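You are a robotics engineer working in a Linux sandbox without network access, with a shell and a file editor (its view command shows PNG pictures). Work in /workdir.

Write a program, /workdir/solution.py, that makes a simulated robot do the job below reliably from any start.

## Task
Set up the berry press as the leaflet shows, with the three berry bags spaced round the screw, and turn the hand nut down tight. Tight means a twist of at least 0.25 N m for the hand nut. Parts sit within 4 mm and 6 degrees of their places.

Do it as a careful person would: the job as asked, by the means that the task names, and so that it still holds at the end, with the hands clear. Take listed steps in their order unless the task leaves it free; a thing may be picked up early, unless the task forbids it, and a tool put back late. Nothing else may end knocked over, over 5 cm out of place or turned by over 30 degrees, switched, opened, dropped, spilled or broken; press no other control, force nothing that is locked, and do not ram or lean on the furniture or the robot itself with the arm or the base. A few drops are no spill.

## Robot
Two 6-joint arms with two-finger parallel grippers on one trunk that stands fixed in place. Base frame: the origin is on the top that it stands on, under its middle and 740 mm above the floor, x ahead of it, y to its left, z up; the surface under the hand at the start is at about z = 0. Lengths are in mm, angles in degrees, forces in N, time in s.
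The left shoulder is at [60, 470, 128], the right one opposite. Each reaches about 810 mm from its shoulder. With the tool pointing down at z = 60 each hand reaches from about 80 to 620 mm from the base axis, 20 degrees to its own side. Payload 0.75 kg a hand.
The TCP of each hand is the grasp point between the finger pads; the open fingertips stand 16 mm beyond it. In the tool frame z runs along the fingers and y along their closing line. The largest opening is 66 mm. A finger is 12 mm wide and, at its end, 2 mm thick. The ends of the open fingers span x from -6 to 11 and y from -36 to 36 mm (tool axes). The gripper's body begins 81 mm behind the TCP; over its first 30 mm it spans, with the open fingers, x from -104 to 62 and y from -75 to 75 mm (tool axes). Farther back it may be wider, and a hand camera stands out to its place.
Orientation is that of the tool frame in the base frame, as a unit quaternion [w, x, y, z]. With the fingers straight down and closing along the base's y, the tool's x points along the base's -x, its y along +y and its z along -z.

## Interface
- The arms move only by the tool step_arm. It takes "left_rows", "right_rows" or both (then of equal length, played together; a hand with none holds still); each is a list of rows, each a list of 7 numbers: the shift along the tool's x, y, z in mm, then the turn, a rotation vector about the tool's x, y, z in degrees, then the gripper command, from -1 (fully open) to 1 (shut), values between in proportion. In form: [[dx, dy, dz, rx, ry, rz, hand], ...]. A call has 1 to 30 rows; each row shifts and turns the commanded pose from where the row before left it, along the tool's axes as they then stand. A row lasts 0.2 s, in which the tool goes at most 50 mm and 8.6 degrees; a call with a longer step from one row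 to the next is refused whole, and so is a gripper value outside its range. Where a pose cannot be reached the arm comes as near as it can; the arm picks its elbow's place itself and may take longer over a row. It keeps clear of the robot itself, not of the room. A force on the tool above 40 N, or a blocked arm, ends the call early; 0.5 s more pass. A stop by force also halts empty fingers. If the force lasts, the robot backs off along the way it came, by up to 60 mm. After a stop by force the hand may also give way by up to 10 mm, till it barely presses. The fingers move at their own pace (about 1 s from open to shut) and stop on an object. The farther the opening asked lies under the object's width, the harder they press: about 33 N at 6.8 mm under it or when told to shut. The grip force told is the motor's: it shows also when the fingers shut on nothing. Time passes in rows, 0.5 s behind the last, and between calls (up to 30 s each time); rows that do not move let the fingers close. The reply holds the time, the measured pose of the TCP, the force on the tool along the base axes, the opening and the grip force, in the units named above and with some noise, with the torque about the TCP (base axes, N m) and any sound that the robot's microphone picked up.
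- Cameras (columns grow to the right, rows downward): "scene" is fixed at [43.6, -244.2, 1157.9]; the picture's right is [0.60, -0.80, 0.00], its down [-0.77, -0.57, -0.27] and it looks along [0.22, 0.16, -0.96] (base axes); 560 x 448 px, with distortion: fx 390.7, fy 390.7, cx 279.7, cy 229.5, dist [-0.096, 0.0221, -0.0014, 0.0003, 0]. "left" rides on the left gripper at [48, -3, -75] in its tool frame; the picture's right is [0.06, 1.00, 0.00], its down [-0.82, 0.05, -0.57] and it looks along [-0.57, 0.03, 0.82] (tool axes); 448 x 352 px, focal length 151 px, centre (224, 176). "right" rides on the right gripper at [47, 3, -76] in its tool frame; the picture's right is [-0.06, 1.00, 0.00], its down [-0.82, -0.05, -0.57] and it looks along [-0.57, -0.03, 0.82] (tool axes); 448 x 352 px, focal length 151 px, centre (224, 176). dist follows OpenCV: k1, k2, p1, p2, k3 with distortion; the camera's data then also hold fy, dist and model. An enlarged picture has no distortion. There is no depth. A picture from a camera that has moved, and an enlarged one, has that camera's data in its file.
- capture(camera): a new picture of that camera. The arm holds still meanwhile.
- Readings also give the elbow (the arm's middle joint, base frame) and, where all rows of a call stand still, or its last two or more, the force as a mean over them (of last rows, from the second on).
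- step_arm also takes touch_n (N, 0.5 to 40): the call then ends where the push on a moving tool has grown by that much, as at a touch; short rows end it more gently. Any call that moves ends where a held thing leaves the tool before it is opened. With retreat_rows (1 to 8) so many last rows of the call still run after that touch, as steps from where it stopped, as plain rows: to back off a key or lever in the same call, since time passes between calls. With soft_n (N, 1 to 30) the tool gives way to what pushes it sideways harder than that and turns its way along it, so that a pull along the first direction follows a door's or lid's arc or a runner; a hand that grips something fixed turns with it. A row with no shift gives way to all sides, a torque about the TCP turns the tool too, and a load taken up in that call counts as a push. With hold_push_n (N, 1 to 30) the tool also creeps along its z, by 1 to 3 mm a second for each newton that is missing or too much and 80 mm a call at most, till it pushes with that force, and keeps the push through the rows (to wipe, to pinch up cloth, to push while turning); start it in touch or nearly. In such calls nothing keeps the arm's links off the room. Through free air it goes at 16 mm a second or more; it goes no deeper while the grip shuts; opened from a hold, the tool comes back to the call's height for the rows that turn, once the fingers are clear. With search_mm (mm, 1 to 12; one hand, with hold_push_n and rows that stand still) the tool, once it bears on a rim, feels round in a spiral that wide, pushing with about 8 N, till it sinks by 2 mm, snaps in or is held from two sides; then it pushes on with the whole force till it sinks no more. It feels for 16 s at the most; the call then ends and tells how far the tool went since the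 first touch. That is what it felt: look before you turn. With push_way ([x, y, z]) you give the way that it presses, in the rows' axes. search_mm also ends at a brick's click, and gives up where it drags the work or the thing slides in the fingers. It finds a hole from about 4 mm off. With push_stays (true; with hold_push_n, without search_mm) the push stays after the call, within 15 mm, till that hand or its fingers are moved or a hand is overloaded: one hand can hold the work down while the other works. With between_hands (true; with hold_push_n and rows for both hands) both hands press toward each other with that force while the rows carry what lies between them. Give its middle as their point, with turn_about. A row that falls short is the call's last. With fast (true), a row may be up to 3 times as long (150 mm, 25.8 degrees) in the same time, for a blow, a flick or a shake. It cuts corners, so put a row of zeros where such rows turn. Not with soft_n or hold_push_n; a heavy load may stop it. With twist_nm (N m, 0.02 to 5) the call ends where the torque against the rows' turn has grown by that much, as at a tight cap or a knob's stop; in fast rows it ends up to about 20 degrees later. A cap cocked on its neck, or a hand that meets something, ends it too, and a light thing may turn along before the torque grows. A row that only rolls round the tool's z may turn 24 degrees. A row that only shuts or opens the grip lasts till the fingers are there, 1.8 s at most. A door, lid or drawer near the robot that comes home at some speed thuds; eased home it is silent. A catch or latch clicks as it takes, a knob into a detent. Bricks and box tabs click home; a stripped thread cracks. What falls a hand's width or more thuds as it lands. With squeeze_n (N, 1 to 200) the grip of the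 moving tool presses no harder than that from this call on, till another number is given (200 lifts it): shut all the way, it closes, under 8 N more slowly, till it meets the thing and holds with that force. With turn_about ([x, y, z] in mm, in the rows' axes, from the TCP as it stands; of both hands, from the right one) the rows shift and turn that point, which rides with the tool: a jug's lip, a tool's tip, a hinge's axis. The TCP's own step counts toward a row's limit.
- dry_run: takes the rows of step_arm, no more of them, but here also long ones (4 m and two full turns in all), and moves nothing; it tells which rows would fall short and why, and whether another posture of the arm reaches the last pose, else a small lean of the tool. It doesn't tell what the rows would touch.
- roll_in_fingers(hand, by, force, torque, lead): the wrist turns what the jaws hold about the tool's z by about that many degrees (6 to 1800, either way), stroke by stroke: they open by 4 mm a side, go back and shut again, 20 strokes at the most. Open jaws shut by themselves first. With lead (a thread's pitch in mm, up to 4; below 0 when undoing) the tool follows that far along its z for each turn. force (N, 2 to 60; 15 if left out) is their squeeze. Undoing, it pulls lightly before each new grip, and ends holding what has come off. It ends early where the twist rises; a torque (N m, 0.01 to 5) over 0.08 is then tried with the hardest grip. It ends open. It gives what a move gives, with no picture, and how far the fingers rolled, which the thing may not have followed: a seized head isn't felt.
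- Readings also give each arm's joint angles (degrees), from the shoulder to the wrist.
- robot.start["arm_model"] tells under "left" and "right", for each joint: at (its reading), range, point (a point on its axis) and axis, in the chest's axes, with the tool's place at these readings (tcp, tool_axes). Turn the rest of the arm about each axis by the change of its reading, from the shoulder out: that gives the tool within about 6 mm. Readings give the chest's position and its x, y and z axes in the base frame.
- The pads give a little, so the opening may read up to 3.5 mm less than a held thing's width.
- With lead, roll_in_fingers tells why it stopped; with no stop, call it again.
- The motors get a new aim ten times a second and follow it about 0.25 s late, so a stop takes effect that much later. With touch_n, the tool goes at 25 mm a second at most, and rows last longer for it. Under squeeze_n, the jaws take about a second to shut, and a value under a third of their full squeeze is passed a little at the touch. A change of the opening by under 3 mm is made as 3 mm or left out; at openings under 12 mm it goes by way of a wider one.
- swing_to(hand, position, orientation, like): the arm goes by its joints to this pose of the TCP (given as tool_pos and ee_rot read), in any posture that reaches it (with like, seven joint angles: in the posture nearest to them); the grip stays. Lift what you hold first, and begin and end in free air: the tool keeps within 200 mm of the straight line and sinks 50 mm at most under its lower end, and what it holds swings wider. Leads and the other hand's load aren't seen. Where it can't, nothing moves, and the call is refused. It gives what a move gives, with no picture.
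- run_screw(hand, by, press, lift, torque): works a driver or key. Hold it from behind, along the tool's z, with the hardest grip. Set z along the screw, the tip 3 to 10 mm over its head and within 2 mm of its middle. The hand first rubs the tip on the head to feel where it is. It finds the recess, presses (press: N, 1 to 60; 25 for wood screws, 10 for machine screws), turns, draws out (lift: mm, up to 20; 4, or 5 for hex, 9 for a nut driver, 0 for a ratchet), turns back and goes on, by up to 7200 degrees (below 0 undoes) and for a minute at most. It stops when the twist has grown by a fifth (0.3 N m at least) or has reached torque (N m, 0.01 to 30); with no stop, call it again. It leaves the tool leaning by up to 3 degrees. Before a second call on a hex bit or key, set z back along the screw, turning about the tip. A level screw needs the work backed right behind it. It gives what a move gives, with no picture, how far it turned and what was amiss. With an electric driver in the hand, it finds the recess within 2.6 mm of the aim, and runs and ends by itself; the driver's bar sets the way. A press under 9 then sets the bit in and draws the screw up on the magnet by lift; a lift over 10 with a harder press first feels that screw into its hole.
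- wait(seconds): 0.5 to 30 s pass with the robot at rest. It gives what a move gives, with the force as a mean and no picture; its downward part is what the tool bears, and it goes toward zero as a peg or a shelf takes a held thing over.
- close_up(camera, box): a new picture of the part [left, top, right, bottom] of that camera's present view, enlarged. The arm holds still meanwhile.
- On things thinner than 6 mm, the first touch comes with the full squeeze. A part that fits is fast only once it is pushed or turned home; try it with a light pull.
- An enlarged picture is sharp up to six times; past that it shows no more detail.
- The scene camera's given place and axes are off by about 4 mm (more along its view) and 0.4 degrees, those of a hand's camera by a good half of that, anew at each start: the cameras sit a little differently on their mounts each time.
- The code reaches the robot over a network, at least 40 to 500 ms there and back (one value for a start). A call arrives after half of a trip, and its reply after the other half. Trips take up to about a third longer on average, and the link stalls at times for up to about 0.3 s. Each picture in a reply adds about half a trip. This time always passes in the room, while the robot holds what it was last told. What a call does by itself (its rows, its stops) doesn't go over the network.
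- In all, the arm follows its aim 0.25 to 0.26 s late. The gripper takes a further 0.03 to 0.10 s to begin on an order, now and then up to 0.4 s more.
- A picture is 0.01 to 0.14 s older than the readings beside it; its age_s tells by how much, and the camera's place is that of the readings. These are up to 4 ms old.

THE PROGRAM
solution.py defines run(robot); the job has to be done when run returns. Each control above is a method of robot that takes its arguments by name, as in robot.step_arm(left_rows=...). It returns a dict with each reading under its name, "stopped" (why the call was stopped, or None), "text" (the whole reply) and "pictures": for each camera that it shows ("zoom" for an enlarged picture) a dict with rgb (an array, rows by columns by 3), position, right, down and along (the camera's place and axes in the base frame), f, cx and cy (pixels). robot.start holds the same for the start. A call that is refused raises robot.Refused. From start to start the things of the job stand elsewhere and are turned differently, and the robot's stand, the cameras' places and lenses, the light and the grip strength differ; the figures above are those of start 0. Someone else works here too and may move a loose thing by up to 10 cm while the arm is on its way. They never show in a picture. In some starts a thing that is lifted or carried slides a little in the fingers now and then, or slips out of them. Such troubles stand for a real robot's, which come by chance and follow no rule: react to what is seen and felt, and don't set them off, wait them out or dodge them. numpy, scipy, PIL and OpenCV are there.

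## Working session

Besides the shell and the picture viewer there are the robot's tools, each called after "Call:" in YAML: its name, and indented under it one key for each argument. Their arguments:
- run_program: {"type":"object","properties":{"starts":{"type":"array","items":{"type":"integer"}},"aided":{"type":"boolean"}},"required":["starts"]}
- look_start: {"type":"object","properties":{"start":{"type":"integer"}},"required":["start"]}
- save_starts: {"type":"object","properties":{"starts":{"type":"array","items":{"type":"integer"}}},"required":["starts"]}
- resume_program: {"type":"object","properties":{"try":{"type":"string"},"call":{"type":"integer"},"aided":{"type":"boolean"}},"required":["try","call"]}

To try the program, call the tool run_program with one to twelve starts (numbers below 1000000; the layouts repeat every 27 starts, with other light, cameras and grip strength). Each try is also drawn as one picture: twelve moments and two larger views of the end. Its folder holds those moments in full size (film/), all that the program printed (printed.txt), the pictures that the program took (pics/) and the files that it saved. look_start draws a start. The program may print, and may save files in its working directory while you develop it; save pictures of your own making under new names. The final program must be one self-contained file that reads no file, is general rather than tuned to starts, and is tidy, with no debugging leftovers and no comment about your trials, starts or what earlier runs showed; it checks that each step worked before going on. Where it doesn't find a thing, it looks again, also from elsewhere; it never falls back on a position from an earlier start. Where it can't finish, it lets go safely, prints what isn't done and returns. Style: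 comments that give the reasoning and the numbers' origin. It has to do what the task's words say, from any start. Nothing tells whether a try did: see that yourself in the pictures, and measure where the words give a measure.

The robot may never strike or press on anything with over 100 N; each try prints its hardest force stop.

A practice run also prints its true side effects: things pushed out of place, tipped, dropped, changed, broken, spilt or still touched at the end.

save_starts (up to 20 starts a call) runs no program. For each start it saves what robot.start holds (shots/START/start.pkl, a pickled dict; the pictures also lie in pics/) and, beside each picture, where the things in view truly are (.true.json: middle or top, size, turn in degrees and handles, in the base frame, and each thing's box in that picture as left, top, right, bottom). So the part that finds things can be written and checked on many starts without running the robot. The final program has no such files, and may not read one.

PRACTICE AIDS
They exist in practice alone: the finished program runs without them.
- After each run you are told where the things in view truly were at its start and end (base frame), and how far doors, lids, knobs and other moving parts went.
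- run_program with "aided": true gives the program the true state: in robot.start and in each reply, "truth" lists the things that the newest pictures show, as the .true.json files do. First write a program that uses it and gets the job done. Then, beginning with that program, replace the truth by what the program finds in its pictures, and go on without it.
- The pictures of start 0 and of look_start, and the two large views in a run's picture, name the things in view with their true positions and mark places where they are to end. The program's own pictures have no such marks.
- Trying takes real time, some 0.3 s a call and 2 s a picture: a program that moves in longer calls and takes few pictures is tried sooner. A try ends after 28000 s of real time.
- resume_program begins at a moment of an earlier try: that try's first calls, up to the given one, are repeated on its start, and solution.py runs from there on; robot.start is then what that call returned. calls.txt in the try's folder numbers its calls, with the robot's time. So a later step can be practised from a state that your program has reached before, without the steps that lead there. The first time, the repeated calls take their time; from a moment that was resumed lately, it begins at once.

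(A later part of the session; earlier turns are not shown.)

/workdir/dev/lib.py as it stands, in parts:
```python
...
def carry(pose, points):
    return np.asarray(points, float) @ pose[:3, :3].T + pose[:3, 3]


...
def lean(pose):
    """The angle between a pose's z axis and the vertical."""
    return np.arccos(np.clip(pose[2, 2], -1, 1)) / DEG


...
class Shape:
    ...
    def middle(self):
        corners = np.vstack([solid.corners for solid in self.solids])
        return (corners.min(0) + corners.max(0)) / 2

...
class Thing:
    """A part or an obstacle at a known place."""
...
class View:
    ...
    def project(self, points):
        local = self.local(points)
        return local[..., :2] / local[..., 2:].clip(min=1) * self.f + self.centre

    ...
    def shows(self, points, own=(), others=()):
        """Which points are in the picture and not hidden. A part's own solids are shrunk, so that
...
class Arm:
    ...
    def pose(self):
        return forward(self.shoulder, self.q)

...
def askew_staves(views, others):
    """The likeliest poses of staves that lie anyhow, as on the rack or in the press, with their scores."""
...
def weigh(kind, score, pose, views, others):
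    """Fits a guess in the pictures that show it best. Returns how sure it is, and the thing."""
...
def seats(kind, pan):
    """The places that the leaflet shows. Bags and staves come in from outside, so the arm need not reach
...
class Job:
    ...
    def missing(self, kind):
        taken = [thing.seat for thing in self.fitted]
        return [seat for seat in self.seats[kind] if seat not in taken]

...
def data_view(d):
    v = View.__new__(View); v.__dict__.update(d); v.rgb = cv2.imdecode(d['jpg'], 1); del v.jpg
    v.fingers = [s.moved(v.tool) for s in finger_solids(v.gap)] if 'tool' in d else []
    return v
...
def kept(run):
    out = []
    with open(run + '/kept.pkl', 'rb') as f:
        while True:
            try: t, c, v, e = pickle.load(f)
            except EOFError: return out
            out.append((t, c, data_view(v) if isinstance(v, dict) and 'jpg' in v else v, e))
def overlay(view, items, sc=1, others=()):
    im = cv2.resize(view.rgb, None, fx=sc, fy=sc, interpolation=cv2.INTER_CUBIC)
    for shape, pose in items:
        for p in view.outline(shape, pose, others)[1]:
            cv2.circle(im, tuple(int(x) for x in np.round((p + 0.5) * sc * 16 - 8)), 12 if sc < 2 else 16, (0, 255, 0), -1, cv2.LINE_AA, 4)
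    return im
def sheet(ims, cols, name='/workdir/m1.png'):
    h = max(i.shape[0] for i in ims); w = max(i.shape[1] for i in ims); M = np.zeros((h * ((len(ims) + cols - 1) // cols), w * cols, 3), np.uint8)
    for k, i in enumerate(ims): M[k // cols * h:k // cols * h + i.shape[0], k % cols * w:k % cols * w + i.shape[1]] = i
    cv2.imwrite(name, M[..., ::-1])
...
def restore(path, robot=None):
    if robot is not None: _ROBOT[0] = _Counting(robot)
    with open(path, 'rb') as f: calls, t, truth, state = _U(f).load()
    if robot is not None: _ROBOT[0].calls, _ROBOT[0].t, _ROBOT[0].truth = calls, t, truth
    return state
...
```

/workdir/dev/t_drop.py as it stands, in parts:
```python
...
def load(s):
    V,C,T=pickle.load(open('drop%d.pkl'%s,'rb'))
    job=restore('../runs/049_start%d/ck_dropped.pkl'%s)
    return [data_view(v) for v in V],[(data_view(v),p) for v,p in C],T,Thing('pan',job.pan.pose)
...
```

```bash
cd /workdir/dev && cat > t_b.py <<'E'
from lib import *
import pickle
job=restore('/workdir/runs/051_start44/ck_12.pkl')
V=[];P=[]
with open('/workdir/runs/051_start44/kept.pkl','rb') as f:
    while True:
        try: t,c,v,e=pickle.load(f)
        except EOFError: break
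        if t=='survey' and c==2223: V.append(v)
        if t=='press' and c==1605 and len(P)<3: P.append(v)
pickle.dump((V,P),open('/tmp/v44.pkl','wb'))
print(len(V),len(P))
print([(t.kind,t.middle.round().tolist()) for t in job.fitted])
print([ (k,s.pose[:3,3].round().tolist()) for k,s in enumerate(job.seats['stave']) if s in job.missing('stave')])
E
python3 t_b.py
cat > t_c.py <<'E'
from lib import *
job=restore('/workdir/runs/051_start44/ck_12.pkl')
V,P=pickle.load(open('/tmp/v44.pkl','rb')); V=[data_view(v) for v in V]; P=[data_view(v) for v in P]
for s in job.missing('stave'):
    if s.pose[1,3]>-100: job.fitted.append(Thing('stave',s.pose,s))
known=[job.pan]+job.fitted+[t for t in job.loose if t.kind!='stave']
near=sorted([v for v in V if v.shows(np.array([[355,-85,110.]]))[0]],key=lambda v:norm(v.pose[:3,3]-[355,-85,110]))
print(len(near))
t=time.time(); pk=askew_staves(V,known); print(time.time()-t)
for s,p in pk[:8]:
    w,th=weigh('stave',s,p,V,known); print('%.2f %.2f'%(s,w),carry(p,[0,0,54]),lean(p))
ims=[]
for v in near[:8]:
    im=overlay(v,[],2); c=(v.project(np.array([340,-100,90.]))*2).astype(int); im=np.pad(im,((200,200),(200,200),(0,0))); ims.append(im[c[1]+40:c[1]+360,c[0]+40:c[0]+360])
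sheet(ims,4)
E
python3 t_c.py
```

```text
187 3
[('plate', [335.0, -107.0, 56.0]), ('bag', [351.0, -75.0, 74.0]), ('bag', [354.0, -137.0, 73.0]), ('bag', [299.0, -108.0, 74.0]), ('stave', [267.0, -109.0, 85.0]), ('stave', [390.0, -145.0, 85.0]), ('stave', [282.0, -148.0, 85.0]), ('stave', [315.0, -171.0, 86.0]), ('stave', [312.0, -43.0, 85.0]), ('stave', [402.0, -105.0, 85.0]), ('stave', [279.0, -69.0, 85.0]), ('stave', [388.0, -67.0, 85.0])]
[(3, [357.0, -170.0, 30.0]), (7, [354.0, -43.0, 30.0])]
17
20.173317432403564
0.08 0.35 [561.9   79.03  66.63] 30.16702568339945
0.08 0.26 [348.1   84.72  38.13] 90.28679058955349
0.08 0.43 [610.18 175.84 140.4 ] 30.22909637752615
0.08 0.09 [ 371.99 -456.23   15.4 ] 92.56978830609278
0.07 0.27 [384.1   84.77  38.31] 89.7132094104465
0.07 0.33 [714.84 455.36  53.09] 118.85911320383245
0.07 0.29 [525.68  84.38  15.61] 91.46063055437588
0.07 0.31 [ 347.09 -561.93   20.05] 98.62085727943528
```

View /workdir/m1.png

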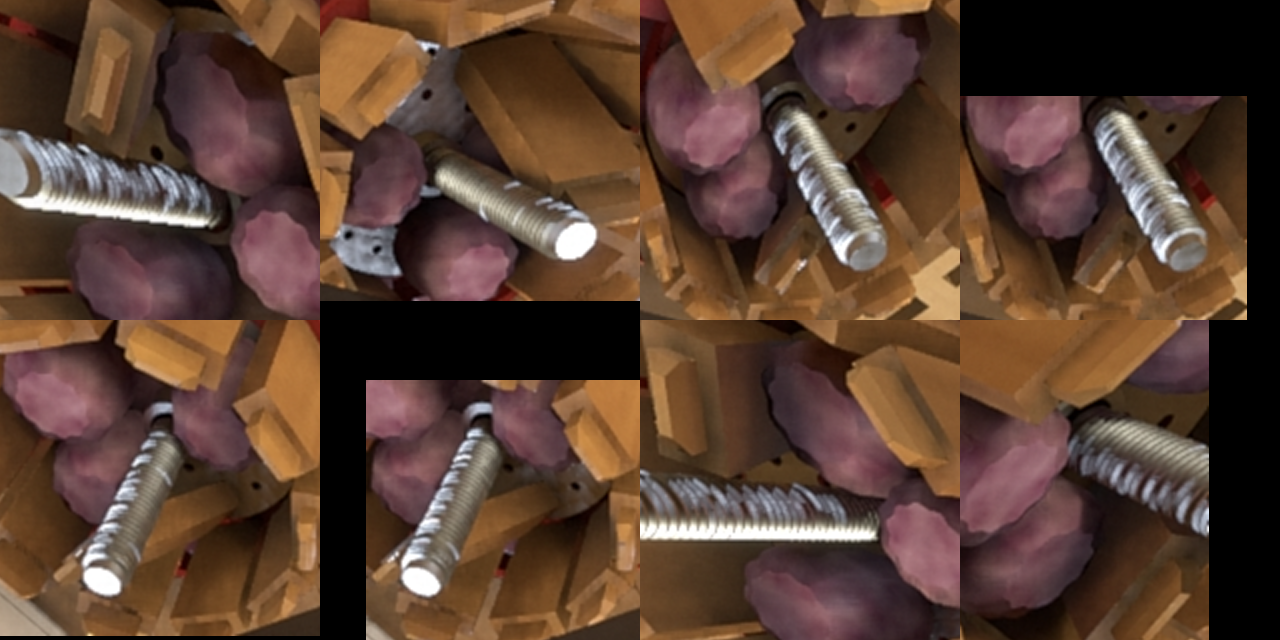

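Call:
run_program:
  starts: [44,28,30,31,32,36]
  aided: true

```text
start 44: the program ran to its end; ended at 3157 s after 2249 calls; force stops 0; side effects: none; picture: runs/052_start44/film.png
truly, at the start (base frame, mm): press pan middle [328.0, -106.0, 85.0], turned -89.0 degrees; drain plate middle [508.0, -535.0, 10.0], turned 174.0 degrees; berry bag middle [221.0, 75.0, 25.0], turned 16.0 degrees; berry bag middle [119.0, 78.0, 25.0], turned 137.0 degrees; berry bag middle [142.0, 317.0, 25.0], turned -9.0 degrees; stave middle [494.0, -66.0, 54.0], turned 81.0 degrees; stave middle [310.0, 328.0, 54.0], turned 79.0 degrees; stave middle [377.0, 337.0, 54.0], turned 179.0 degrees; stave middle [206.0, 192.0, 54.0], turned 142.0 degrees; stave middle [193.0, -270.0, 54.0], turned 43.0 degrees; stave middle [214.0, 141.0, 54.0], turned 73.0 degrees; stave middle [506.0, 210.0, 54.0], turned -90.0 degrees; stave middle [294.0, 253.0, 54.0], turned 143.0 degrees; stave middle [80.0, -34.0, 54.0], turned -89.0 degrees; stave middle [273.0, 153.0, 54.0], turned 14.0 degrees; hoop middle [272.0, -494.0, 8.0], turned -86.0 degrees
truly, at the end (base frame, mm): press pan middle [328.0, -106.0, 85.0], turned -89.0 degrees; drain plate middle [338.0, -107.0, 56.0], turned 161.0 degrees; berry bag middle [354.0, -75.0, 74.0], turned -101.0 degrees; berry bag middle [302.0, -108.0, 74.0], turned 143.0 degrees; stave middle [271.0, -107.0, 84.0], turned -178.0 degrees; stave middle [319.0, -170.0, 84.0], turned -107.0 degrees; stave middle [404.0, -105.0, 84.0], turned -178.0 degrees; stave middle [357.0, -42.0, 84.0], turned -107.0 degrees; stave middle [360.0, -169.0, 84.0], turned 110.0 degrees; stave middle [391.0, -66.0, 84.0], turned 37.0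 degrees; stave middle [315.0, -43.0, 84.0], turned -70.0 degrees; stave middle [282.0, -68.0, 84.0], turned 145.0 degrees; stave middle [393.0, -144.0, 84.0], turned -34.0 degrees; stave middle [285.0, -147.0, 84.0], turned 37.0 degrees; hoop middle [338.0, -107.0, 128.0], turned 91.0 degrees; ram middle [337.0, -107.0, 127.0], turned 148.0 degrees
Mishap: the fingers shut to 0 mm on the bag.
Mishap: dropped on purpose.
Mishap: the bag is off its place and will be set anew.
Mishap: the bag stays 5 mm above its place.
Mishap: the bag is off its place and will be set anew.
Mishap: the bag stays 5 mm above its place.
Mishap: the right arm was stopped: stopped in row 8 (right hand): the held thing left the tool; the commanded pose is now the measured one.
Mishap: dropped on purpose.
Mishap: the hoop is off its place and will be set anew.
Mishap: the fingers shut to 7 mm on the hoop.
Mishap: the fingers shut to 9 mm on the hoop.
Mishap: the fingers shut to 9 mm on the hoop.
Mishap: the fingers shut to 9 mm on the hoop.
Mishap: the fingers shut to 9 mm on the hoop.
Mishap: the fingers shut to 9 mm on the hoop.

start 28: the program ran to its end; ended at 2553 s after 1392 calls; force stops 0; side effects: none; picture: runs/052_start28/film.png
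truly, at the start (base frame, mm): press pan middle [339.0, 1.0, 85.0], turned -90.0 degrees; drain plate middle [453.0, -380.0, 10.0], turned -4.0 degrees; berry bag middle [462.0, 475.0, 25.0], turned 123.0 degrees; berry bag middle [258.0, 254.0, 25.0], turned -110.0 degrees; berry bag middle [73.0, 215.0, 25.0], turned -111.0 degrees; stave middle [376.0, 441.0, 54.0], turned 160.0 degrees; stave middle [168.0, 190.0, 54.0], turned -101.0 degrees; stave middle [489.0, 361.0, 54.0], turned -84.0 degrees; stave middle [166.0, 142.0, 54.0], turned -2.0 degrees; stave middle [140.0, 84.0, 54.0], turned -53.0 degrees; stave middle [239.0, 472.0, 54.0], turned -155.0 degrees; stave middle [136.0, 257.0, 54.0], turned 125.0 degrees; stave middle [469.0, 270.0, 54.0], turned 30.0 degrees; stave middle [249.0, 182.0, 54.0], turned 44.0 degrees; stave middle [69.0, 161.0, 54.0], turned -74.0 degrees; hoop middle [187.0, -246.0, 8.0], turned -137.0 degrees
truly, at the end (base frame, mm): press pan middle [339.0, 1.0, 85.0], turned -90.0 degrees; drain plate middle [349.0, 1.0, 56.0], turned 112.0 degrees; berry bag middle [314.0, 2.0, 74.0], turned -40.0 degrees; stave middle [296.0, -39.0, 84.0], turned 36.0 degrees; stave middle [284.0, 1.0, 84.0], turned -180.0 degrees; stave middle [416.0, 2.0, 84.0], turned 180.0 degrees; stave middle [371.0, -62.0, 84.0], turned -72.0 degrees; stave middle [330.0, -62.0, 84.0], turned -107.0 degrees; stave middle [370.0, 65.0, 84.0], turned -108.0 degrees; stave middle [295.0, 40.0, 84.0], turned -36.0 degrees; stave middle [404.0, -37.0, 84.0], turned -36.0 degrees; stave middle [329.0, 65.0, 84.0], turned -72.0 degrees; stave middle [404.0, 41.0, 84.0], turned 37.0 degrees; hoop middle [349.0, 3.0, 128.0], turned -90.0 degrees; ram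 middle [350.0, 2.0, 127.0], turned -23.0 degrees; hand nut middle [349.0, 1.0, 167.0], turned -122.0 degrees
Mishap: the bag is not seen where it should be.
Mishap: dropped on purpose.
Mishap: the bag is off its place and will be set anew.
Mishap: the bag is off its place and will be set anew.
Mishap: the bag is off its place and will be set anew.
Mishap: dropped on purpose.
Mishap: the stave does not go into its place.

start 30: the program ran to its end; ended at 2636 s after 1811 calls; force stops 0; side effects: none; picture: runs/052_start30/film.png
truly, at the start (base frame, mm): press pan middle [325.0, 84.0, 85.0], turned -92.0 degrees; drain plate middle [437.0, -203.0, 10.0], turned 80.0 degrees; berry bag middle [164.0, 207.0, 25.0], turned -75.0 degrees; berry bag middle [419.0, 538.0, 25.0], turned -178.0 degrees; berry bag middle [220.0, 344.0, 25.0], turned -1.0 degrees; stave middle [201.0, 271.0, 54.0], turned -176.0 degrees; stave middle [480.0, 318.0, 54.0], turned 8.0 degrees; stave middle [108.0, 290.0, 54.0], turned 93.0 degrees; stave middle [456.0, 230.0, 54.0], turned -89.0 degrees; stave middle [474.0, 458.0, 54.0], turned -88.0 degrees; stave middle [179.0, 567.0, 54.0], turned 145.0 degrees; stave middle [502.0, 147.0, 54.0], turned -87.0 degrees; stave middle [293.0, 237.0, 54.0], turned 134.0 degrees; stave middle [389.0, 227.0, 54.0], turned -70.0 degrees; stave middle [260.0, 489.0, 54.0], turned 10.0 degrees; hoop middle [224.0, -290.0, 8.0], turned -123.0 degrees
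truly, at the end (base frame, mm): press pan middle [325.0, 84.0, 85.0], turned -92.0 degrees; drain plate middle [335.0, 84.0, 56.0], turned 59.0 degrees; berry bag middle [299.0, 84.0, 74.0], turned 172.0 degrees; berry bag middle [354.0, 116.0, 74.0], turned 33.0 degrees; stave middle [268.0, 86.0, 84.0], turned 178.0 degrees; stave middle [390.0, 121.0, 84.0], turned 34.0 degrees; stave middle [280.0, 46.0, 84.0], turned 34.0 degrees; stave middle [388.0, 42.0, 84.0], turned 142.0 degrees; stave middle [353.0, 19.0, 84.0], turned -74.0 degrees; stave middle [317.0, 148.0, 84.0], turned -74.0 degrees; stave middle [282.0, 125.0, 84.0], turned -38.0 degrees; stave middle [312.0, 21.0, 84.0], turned -110.0 degrees; stave middle [358.0, 146.0, 84.0], turned 70.0 degrees; stave middle [402.0, 81.0, 84.0], turned 178.0 degrees; hoop middle [336.0, 85.0, 128.0], turned 84.0 degrees; ram middle [335.0, 84.0, 127.0], turned -76.0 degrees
Mishap: dropped on purpose.
Mishap: dropped on purpose.
Mishap: no hoop is found that an arm can bring to its place.
Mishap: no hoop is found that an arm can bring to its place.
Mishap: no hoop is found that an arm can bring to its place.
Mishap: no hoop is found that an arm can bring to its place.

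start 31: the program ran to its end; ended at 1713 s after 1064 calls; force stops 0; side effects: none; picture: runs/052_start31/film.png
truly, at the start (base frame, mm): press pan middle [317.0, -5.0, 85.0], turned -89.0 degrees; drain plate middle [455.0, -373.0, 10.0], turned -102.0 degrees; berry bag middle [138.0, 102.0, 25.0], turned -70.0 degrees; berry bag middle [128.0, -39.0, 25.0], turned 113.0 degrees; berry bag middle [200.0, 249.0, 25.0], turned -14.0 degrees; stave middle [206.0, 325.0, 54.0], turned 103.0 degrees; stave middle [458.0, 387.0, 54.0], turned 169.0 degrees; stave middle [519.0, 420.0, 54.0], turned 155.0 degrees; stave middle [409.0, 451.0, 54.0], turned 137.0 degrees; stave middle [470.0, -88.0, 54.0], turned -113.0 degrees; stave middle [348.0, 417.0, 54.0], turned 79.0 degrees; stave middle [501.0, 334.0, 54.0], turned -163.0 degrees; stave middle [484.0, 43.0, 54.0], turned 177.0 degrees; stave middle [181.0, 397.0, 54.0], turned 23.0 degrees; stave middle [266.0, 225.0, 54.0], turned -44.0 degrees; hoop middle [157.0, -234.0, 8.0], turned -87.0 degrees
truly, at the end (base frame, mm): press pan middle [317.0, -5.0, 85.0], turned -89.0 degrees; drain plate middle [328.0, -5.0, 56.0], turned -25.0 degrees; berry bag middle [349.0, -36.0, 74.0], turned 83.0 degrees; stave middle [273.0, -46.0, 84.0], turned 37.0 degrees; stave middle [305.0, 58.0, 84.0], turned 109.0 degrees; stave middle [394.0, -5.0, 84.0], turned 1.0 degrees; stave middle [308.0, -69.0, 84.0], turned 73.0 degrees; stave middle [349.0, -68.0, 84.0], turned -71.0 degrees; stave middle [347.0, 59.0, 84.0], turned 73.0 degrees; stave middle [260.0, -6.0, 84.0], turned -179.0 degrees; stave middle [382.0, -44.0, 84.0], turned 145.0 degrees; stave middle [272.0, 33.0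, 84.0], turned 145.0 degrees; stave middle [381.0, 35.0, 84.0], turned 37.0 degrees; hoop middle [328.0, -6.0, 128.0], turned -90.0 degrees; ram middle [328.0, -5.0, 127.0], turned -62.0 degrees; hand nut middle [327.0, -5.0, 167.0], turned 89.0 degrees
Mishap: the fingers shut to 0 mm on the plate.
Mishap: dropped on purpose.
Mishap: the bag is off its place and will be set anew.
Mishap: dropped on purpose.

start 32: the program ran to its end; ended at 1553 s after 970 calls; force stops 0; side effects: none; picture: runs/052_start32/film.png
truly, at the start (base frame, mm): press pan middle [335.0, 16.0, 85.0], turned -91.0 degrees; drain plate middle [591.0, -391.0, 10.0], turned 164.0 degrees; berry bag middle [130.0, -7.0, 25.0], turned -153.0 degrees; berry bag middle [132.0, 141.0, 25.0], turned -90.0 degrees; berry bag middle [208.0, 225.0, 25.0], turned 83.0 degrees; stave middle [255.0, 318.0, 54.0], turned 160.0 degrees; stave middle [482.0, 351.0, 54.0], turned -70.0 degrees; stave middle [497.0, 207.0, 54.0], turned -160.0 degrees; stave middle [316.0, 427.0, 54.0], turned -20.0 degrees; stave middle [335.0, 483.0, 54.0], turned 0.0 degrees; stave middle [514.0, 299.0, 54.0], turned 127.0 degrees; stave middle [72.0, 253.0, 54.0], turned 159.0 degrees; stave middle [19.0, 153.0, 54.0], turned -39.0 degrees; stave middle [232.0, 167.0, 54.0], turned -97.0 degrees; hoop middle [300.0, -311.0, 8.0], turned -68.0 degrees; ram middle [549.0, -195.0, 28.0], turned -25.0 degrees
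truly, at the end (base frame, mm): press pan middle [335.0, 16.0, 85.0], turned -91.0 degrees; drain plate middle [345.0, 17.0, 56.0], turned 162.0 degrees; berry bag middle [364.0, 48.0, 74.0], turned -124.0 degrees; berry bag middle [310.0, 16.0, 74.0], turned -150.0 degrees; berry bag middle [364.0, -14.0, 74.0], turned -2.0 degrees; stave middle [399.0, -24.0, 84.0], turned -37.0 degrees; stave middle [365.0, -48.0, 84.0], turned -73.0 degrees; stave middle [325.0, 80.0, 84.0], turned 107.0 degrees; stave middle [324.0, -48.0, 84.0], turned -109.0 degrees; stave middle [291.0, -23.0, 84.0], turned -145.0 degrees; stave middle [291.0, 56.0, 84.0], turned -37.0 degrees; stave middle [367.0, 79.0, 84.0], turned 71.0 degrees; stave middle [278.0, 16.0, 84.0], turned 179.0 degrees; stave middle [412.0, 15.0, 84.0], turned -1.0 degrees; stave middle [400.0, 55.0, 84.0], turned -145.0 degrees; hoop middle [345.0, 17.0, 128.0], turned -89.0 degrees
Mishap: dropped on purpose.
Mishap: the bag is off its place and will be set anew.
Mishap: dropped on purpose.

start 36: the program ran to its end; ended at 1813 s after 975 calls; force stops 0; side effects: none; picture: runs/052_start36/film.png
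truly, at the start (base frame, mm): press pan middle [350.0, -5.0, 85.0], turned -87.0 degrees; drain plate middle [602.0, -384.0, 10.0], turned 157.0 degrees; berry bag middle [127.0, 243.0, 25.0], turned 98.0 degrees; berry bag middle [159.0, -23.0, 25.0], turned -21.0 degrees; berry bag middle [299.0, 438.0, 25.0], turned 125.0 degrees; stave middle [467.0, 152.0, 54.0], turned -52.0 degrees; stave middle [495.0, 206.0, 54.0], turned 92.0 degrees; stave middle [265.0, 145.0, 54.0], turned 0.0 degrees; stave middle [213.0, 298.0, 54.0], turned -2.0 degrees; stave middle [217.0, 173.0, 54.0], turned -90.0 degrees; stave middle [68.0, 117.0, 54.0], turned 158.0 degrees; stave middle [280.0, 227.0, 54.0], turned -82.0 degrees; stave middle [191.0, 411.0, 54.0], turned 140.0 degrees; stave middle [199.0, 225.0, 54.0], turned -24.0 degrees; stave middle [439.0, -192.0, 54.0], turned -173.0 degrees; hoop middle [284.0, -362.0, 8.0], turned 63.0 degrees
truly, at the end (base frame, mm): press pan middle [350.0, -5.0, 85.0], turned -87.0 degrees; drain plate middle [360.0, -4.0, 56.0], turned -172.0 degrees; berry bag middle [323.0, -7.0, 74.0], turned 88.0 degrees; stave middle [412.0, 37.0, 84.0], turned -141.0 degrees; stave middle [342.0, -69.0, 84.0], turned 75.0 degrees; stave middle [384.0, -67.0, 84.0], turned -69.0 degrees; stave middle [337.0, 58.0, 84.0], turned -69.0 degrees; stave middle [378.0, 59.0, 84.0], turned -105.0 degrees; stave middle [427.0, -2.0, 84.0], turned -178.0 degrees; stave middle [307.0, -47.0, 84.0], turned -141.0 degrees; stave middle [304.0, 32.0, 84.0], turned 146.0 degrees; stave middle [416.0, -42.0, 84.0], turned -34.0 degrees; stave middle [293.0, -7.0, 84.0], turned -177.0 degrees; hoop middle [360.0, -6.0, 128.0], turned 91.0 degrees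; ram middle [359.0, -6.0, 127.0], turned 40.0 degrees; hand nut middle [360.0, -5.0, 167.0], turned -180.0 degrees
Mishap: dropped on purpose.
Mishap: dropped on purpose.
```

```bash
cd /workdir && n=$(grep -n "MOVE hoop" runs/052_start30/log.txt | head -1 | cut -d: -f1); m=$(grep -n "no hoop" runs/052_start30/log.txt | head -1 | cut -d: -f1); echo $n $m; grep -n "things\|MISHAP\|MOVE hoop\|END\|wrench\|nut above" runs/052_start30/log.txt | cut -c1-170 | tail -22; sed -n "$((n)),$((n+22))p" runs/052_start30/log.txt | cut -c1-170
```

```text
330 301
26:[153 188 197] things leaflet [657. 274. 129.] rack [370. 371.  12.] plate [ 437. -202.   11.] ram [538. -44.  28.] hoop [ 224. -289.    7.] nut [137. -30.  12.] bag [1
79:[229 338 349] MISHAP dropped on purpose
89:[355 501 684] things leaflet [653. 274. 128.] rack [370. 372.  12.] ram [539. -44.  28.] hoop [ 223. -289.    8.] nut [137. -30.  12.] bag [220. 345.  25.] stave [481.
205:[526 828 1014] MISHAP dropped on purpose
223:[751 1109 1589] things leaflet [655. 274. 130.] rack [370. 372.  11.] ram [538. -44.  28.] nut [137. -30.  12.] stave [293. 239.  55.] stave [502. 148.  55.] stave [1
301:[870 1346 1830] MISHAP no hoop is found that an arm can bring to its place
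308:[1081 1583 2189] things leaflet [655. 274. 129.] rack [370. 372.  12.] ram [539. -44.  28.] nut [137. -30.  12.]
309:[1081 1583 2189] MISHAP no hoop is found that an arm can bring to its place
316:[1292 1844 2581] things leaflet [655. 274. 129.] rack [370. 372.  11.] ram [538. -44.  28.] nut [137. -30.  12.]
317:[1292 1844 2581] MISHAP no hoop is found that an arm can bring to its place
324:[1503 2103 2963] things leaflet [656. 275. 129.] rack [370. 372.  12.] ram [538. -44.  28.] nut [137. -30.  12.]
325:[1503 2103 2963] MISHAP no hoop is found that an arm can bring to its place
329:[1610 2228 3091] things leaflet [655. 276. 129.] rack [370. 372.  11.] ram [538. -44.  28.] hoop [ 223. -289.    8.] nut [137. -30.  12.]
330:[1610 2228 3091] MOVE hoop [ 223. -289.    8.] right ([23.0, -70.0, 12.0], -162, 20, 17) 0 16.8 False
426:[1804 2624 3787]   nut above ram 0.7
428:[1806 2628 3795]     wrench 0.49 57.4
429:[1811 2636 3803] END True
[1610 2228 3091] MOVE hoop [ 223. -289.    8.] right ([23.0, -70.0, 12.0], -162, 20, 17) 0 16.8 False
[1612 2245 3103]   found 0.77 [ 0.54  0.38 -0.06  0.08  0.03 -0.01] T[ 1 -2  0]
[1614 2248 3106]     miss [0.66 0.71 1.2 ]
[1615 2249 3107]   gap 2.9 24.1 [0.53 0.53 0.79]
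[1619 2261 3122]   in hand 0.81 [ 2.27  0.69 -1.12 -1.25 -0.46  0.26] T[-1 -1  1]
[1621 2263 3125]   in hand 0.82 [-0.62  0.07  0.31  0.02 -0.42  0.26] T[ 0 -1  1]
[1622 2263 3126]   pan 0.56 65 [ 0.18 -0.46  0.38]
[1624 2268 3130]     miss [-0.81 -0.14  0.87]
[1625 2270 3132]     miss [ 0.23 -0.83  1.22]
[1626 2272 3135]     miss [ 0.28 -1.42  3.1 ]
[1627 2274 3137]     miss [ 0.28 -0.29  2.83]
[1628 2276 3139]   entry [ 0.01  0.16 -7.85]
[1629 2277 3142]   seated [ 0.02  1.09 -0.37]
[1632 2280 3148]   found 0.82 [-0.81  1.78 -0.44  0.08  0.17  0.01] T[-1  0  0]
[1632 2280 3148] CHECKPOINT 15 1632
[1632 2280 3148] MOVE ram [538. -44.  28.] right ([0, 0, 46], 0, 30, 17) 0 3.6 False
[1634 2285 3153]   found 0.93 [-1.71 -0.53 -2.18  0.12  0.07 -0.01] 
[1636 2288 3155]     miss [-0.4  -0.41 -1.67]
[1637 2289 3157]   gap 37.0 24.5 [-0.41 -0.51 -2.17]
[1640 2295 3165]   in hand 0.91 [-0.22  0.97 -1.86 -0.38 -1.09  0.19] 
[1642 2296 3168]   in hand 0.88 [ 0.01 -0.01 -0.04 -0.04 -0.07  0.02] 
[1643 2296 3168]   pan 0.00 0 [ 0. -0.  0.]
[1645 2301 3174]     miss [-1.42 -0.83 -3.18]
```

```bash
cd /workdir && n=$(grep -n "MOVE hoop" runs/052_start44/log.txt | head -1 | cut -d: -f1); sed -n "$n,\$p" runs/052_start44/log.txt | grep -v "survey\|things" | cut -c1-150 | head -100
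```

```text
[1302 1928 2448] MOVE hoop [ 268. -496.    8.] right ([23.0, 70.0, 12.0], 162, 0, 17) 0 10.1 False
[1305 1937 2456]   found 0.87 [-0.07 -0.35 -0.27  0.11  0.13 -1.26] T[4 2 0]
[1307 1940 2458]     miss [ 0.13 -0.04  0.79]
[1308 1941 2460]   gap 2.6 27.9 [ 0.43 -0.39 -0.03]
[1311 1947 2468]   in hand 0.73 [ 4.04 -0.4  10.48 -0.3  -5.55  0.01] T[6 1 5] tilt 1/6
[1313 1950 2472]   in hand 0.79 [-0.02 -0.05  0.1   0.12 -0.41  0.04] T[6 2 4] tilt 6/0
[1314 1950 2473]   pan 0.63 79 [-0.61 -0.36  0.28]
[1316 1954 2477]     miss [ 0.59 -0.46  6.74]
[1317 1956 2479]     miss [-0.29  1.24  8.52]
[1318 1958 2481]     miss [-0.03  0.99  8.72]
[1319 1960 2483]     miss [-0.42 -0.88  6.04]
[1320 1962 2486]     miss [ 0.06 -0.59  8.03]
[1321 1964 2488]   entry [ -0.12  -0.11 -12.67]
[1322 1965 2491]   seated [ 0.81  0.77 -0.65]
[1325 1968 2495]   found 0.88 [ 0.36  0.39 -0.25  0.25  0.06  5.52] T[5 2 0]
[1325 1968 2495] MISHAP the hoop is off its place and will be set anew
[1325 1968 2495] CHECKPOINT 14 1325
[1325 1968 2495] MOVE hoop [ 334. -108.  128.] right ([23.0, -70.0, 12.0], -162, 0, 17) 0 14.2 False
[1327 1973 2500]   found 0.88 [ 0.66 -0.33  0.19  0.07  0.11 -0.69] T[4 1 0]
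[1329 1976 2502]     miss [-0.6   0.33 -1.48]
[1330 1982 2520]   gap 7.4 27.9 [ 0.16 -1.16 -0.26]
[1330 1982 2520] MISHAP the fingers shut to 7 mm on the hoop
[1340 2000 2540]   pan again 0.65 [ 0.11  0.13 -0.25  0.06  0.12 -0.21]
[1346 2007 2556]   in press 0.78 [-6.91 -0.98 -0.3   0.45 -0.59 -1.42] T[4 1 0]
[1445 2092 2657] MOVE hoop [ 333. -100.  128.] right ([23.0, 70.0, 12.0], 162, 0, 17) 0 13.0 False
[1448 2110 2671]   found 0.86 [ 0.2  -0.8   0.17  0.02  0.32  0.41] T[4 1 0]
[1450 2113 2674]     miss [-0.43  1.12  1.72]
[1451 2119 2690]   gap 8.6 28.3 [-0.9   0.91  0.54]
[1451 2119 2690] MISHAP the fingers shut to 9 mm on the hoop
[1461 2136 2708]   pan again 0.63 [ 0.03 -0.07 -0.16  0.03  0.12 -0.37]
[1467 2143 2724]   in press 0.81 [-8.04  1.07 -0.13  0.16 -0.59 -2.97] T[4 1 0]
[1566 2229 2826] MOVE hoop [335. -99. 128.] right ([23.0, -70.0, 12.0], -162, 0, 17) 0 15.1 False
[1569 2246 2839]   found 0.85 [ 0.29  0.23  0.09 -0.06  0.14 -0.09] T[3 1 0]
[1571 2249 2841]     miss [0.   0.39 1.27]
[1572 2254 2854]   gap 9.4 28.0 [ 1.39 -0.08 -0.66]
[1572 2254 2854] MISHAP the fingers shut to 9 mm on the hoop
[1582 2272 2874]   pan again 0.63 [-0.03  0.08  0.02  0.01  0.14 -0.2 ]
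[1588 2279 2890]   in press 0.83 [-1.27  0.25 -0.18  0.12 -0.12 -7.11] T[3 1 0]
[1687 2364 2989] MOVE hoop [ 335. -106.  128.] right ([60.0, 44.0, 12.0], 126, 0, 17) 0 14.2 False
[1690 2381 3001]   found 0.80 [ 0.22 -0.44  0.07  0.15  0.19 -0.01] T[4 1 0]
[1692 2384 3004]     miss [ 0.14  0.49 -0.16]
[1693 2389 3017]   gap 8.6 28.3 [-0.61  2.01 -1.58]
[1693 2389 3017] MISHAP the fingers shut to 9 mm on the hoop
[1703 2406 3035]   pan again 0.62 [ 0.14 -0.02 -0.01  0.04  0.07 -0.26]
[1709 2413 3051]   in press 0.84 [ 1.56  0.49 -0.17  0.19 -0.01 -6.43] T[4 0 0]
[1808 2498 3151] MOVE hoop [ 335. -108.  128.] right ([60.0, 44.0, 12.0], 126, 0, 17) 0 13.9 False
[1812 2519 3168]   found 0.79 [-0.37  0.08 -0.33  0.23  0.13  0.2 ] T[4 1 1]
[1814 2522 3170]     miss [-0.55  0.87 -0.44]
[1815 2528 3183]   gap 8.6 28.0 [-0.15  0.46 -1.24]
[1815 2528 3183] MISHAP the fingers shut to 9 mm on the hoop
[1826 2549 3203]   pan again 0.65 [ 0.   -0.02  0.14 -0.02  0.05 -0.35]
[1832 2556 3219]   in press 0.81 [-1.06  0.51 -0.14  0.14 -0.05 -6.71] T[3 1 0]
[1931 2642 3318] MOVE hoop [ 335. -106.  128.] right ([60.0, -44.0, 12.0], -126, 0, 17) 0 14.8 False
[1934 2660 3331]   found 0.89 [ 0.08 -0.22 -0.08 -0.1   0.23  0.57] T[3 1 0]
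[1936 2662 3333]     miss [-0.04  0.4   0.63]
[1937 2668 3347]   gap 8.6 27.5 [ 0.85  0.74 -0.09]
[1937 2668 3347] MISHAP the fingers shut to 9 mm on the hoop
[1947 2687 3365]   pan again 0.65 [ 0.07  0.03 -0.05 -0.01  0.06 -0.33]
[1953 2694 3380]   in press 0.76 [-1.53 -5.02  0.26  0.27 -0.08 -3.48] T[4 0 0]
[2052 2779 3479] MOVE hoop [ 329. -105.  128.] right ([23.0, -70.0, 12.0], 18, 0, 17) 0 14.2 False
[2055 2796 3491]   found 0.84 [-0.43  0.68 -0.6  -0.29 -0.1   0.1 ] T[4 1 0]
[2057 2798 3493]     miss [-0.12 -0.2   2.03]
[2058 2800 3497]   gap 3.4 28.1 [-0.31 -0.2   1.73]
[2062 2810 3513]   in hand 0.78 [-0.52 -0.31  2.64 -0.3  -0.98  0.07] T[3 0 2]
[2064 2812 3515]   in hand 0.85 [-0.16 -0.14  1.35 -0.49 -0.31  0.02] T[3 0 3] tilt 2/0
[2065 2812 3516]   pan 0.61 69 [-0.25  0.25  0.03]
[2067 2816 3520]     miss [-0.46 -0.28  9.49]
[2068 2817 3522]   entry [ 0.45 -0.18 -9.41]
[2069 2819 3525]   seated [ 0.41  0.98 -2.14]
[2072 2821 3528]   found 0.89 [ 1.06  0.92  0.08  0.11 -0.1   0.  ] T[4 1 0]
[2072 2821 3528] CHECKPOINT 15 2072
[2072 2821 3528] MOVE ram [ 574. -240.   29.] right ([0, 0, 46], 0, 0, 17) 0 0.9 False
[2074 2825 3531]   found 0.93 [ 0.06 -0.35 -0.41 -0.01 -0.06 -0.01] 
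[2076 2827 3533]     miss [-1.09 -1.22 -1.42]
[2077 2829 3535]   gap 36.7 28.3 [-1.4  -1.44 -3.22]
[2080 2838 3545]   in hand 0.91 [ 1.48 -1.4   0.12 -0.06  0.42 -0.09] 
[2082 2839 3547]   in hand 0.94 [ 0.02 -0.01 -0.02 -0.03 -0.04  0.01] 
[2083 2839 3547]   pan 0.00 0 [0. 0. 0.]
[2085 2843 3551]     miss [-0.6  -1.15  3.31]
[2086 2845 3553]     miss [-0.28 -0.63  6.17]
[2087 2847 3555]     miss [ 0.13 -0.25  6.46]
[2088 2849 3557]   entry [ 0.5  1.5 -8. ]
[2089 2851 3561]   seated [1.21 0.34 0.11]
[2092 2854 3564]   found 0.91 [-0.36  0.13  0.51 -0.05 -0.13 -0.  ] 
[2092 2854 3564] CHECKPOINT 16 2092
[2092 2854 3564] MOVE nut [  82. -157.   12.] right ([0, 0, 17], 0, 0, 17) 0 0.6 False
[2094 2857 3567]   found 0.81 [-0.52 -0.28  0.12 -0.07 -0.17  0.01] 
[2096 2860 3569]     miss [0.46 0.87 1.56]
[2097 2861 3571]   gap 57.4 27.8 [0.27 0.4  0.86]
[2100 2868 3578]   in hand 0.90 [-1.02 -1.5   0.38  0.14 -0.64 -0.12] 
[2102 2869 3580]   in hand 0.90 [-0.05 -0.04  0.1  -0.09 -0.08 -0.15] 
[2103 2869 3580]   pan 0.00 0 [0. 0. 0.]
[2105 2873 3584]     miss [ 0.13 -0.65  6.32]
[2106 2875 3586]     miss [-0.23  0.34  7.91]
[2107 2876 3590]   entry [ 1.    0.45 -1.63]
[2109 2882 3607]   tug [0.17 0.08 0.24] [-7.8, -11.4, -14.8] None
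[2110 2883 3611]   seated [-1.14 -0.62  0.83]
[2113 2886 3614]   found 0.82 [-1.11  0.    0.22 -0.06 -0.13 -1.45] 
[2113 2886 3614] CHECKPOINT 17 2113
[2116 2890 3619]   found 0.83 [-0.67  0.68 -0.32 -0.   -0.   -1.41] 
```

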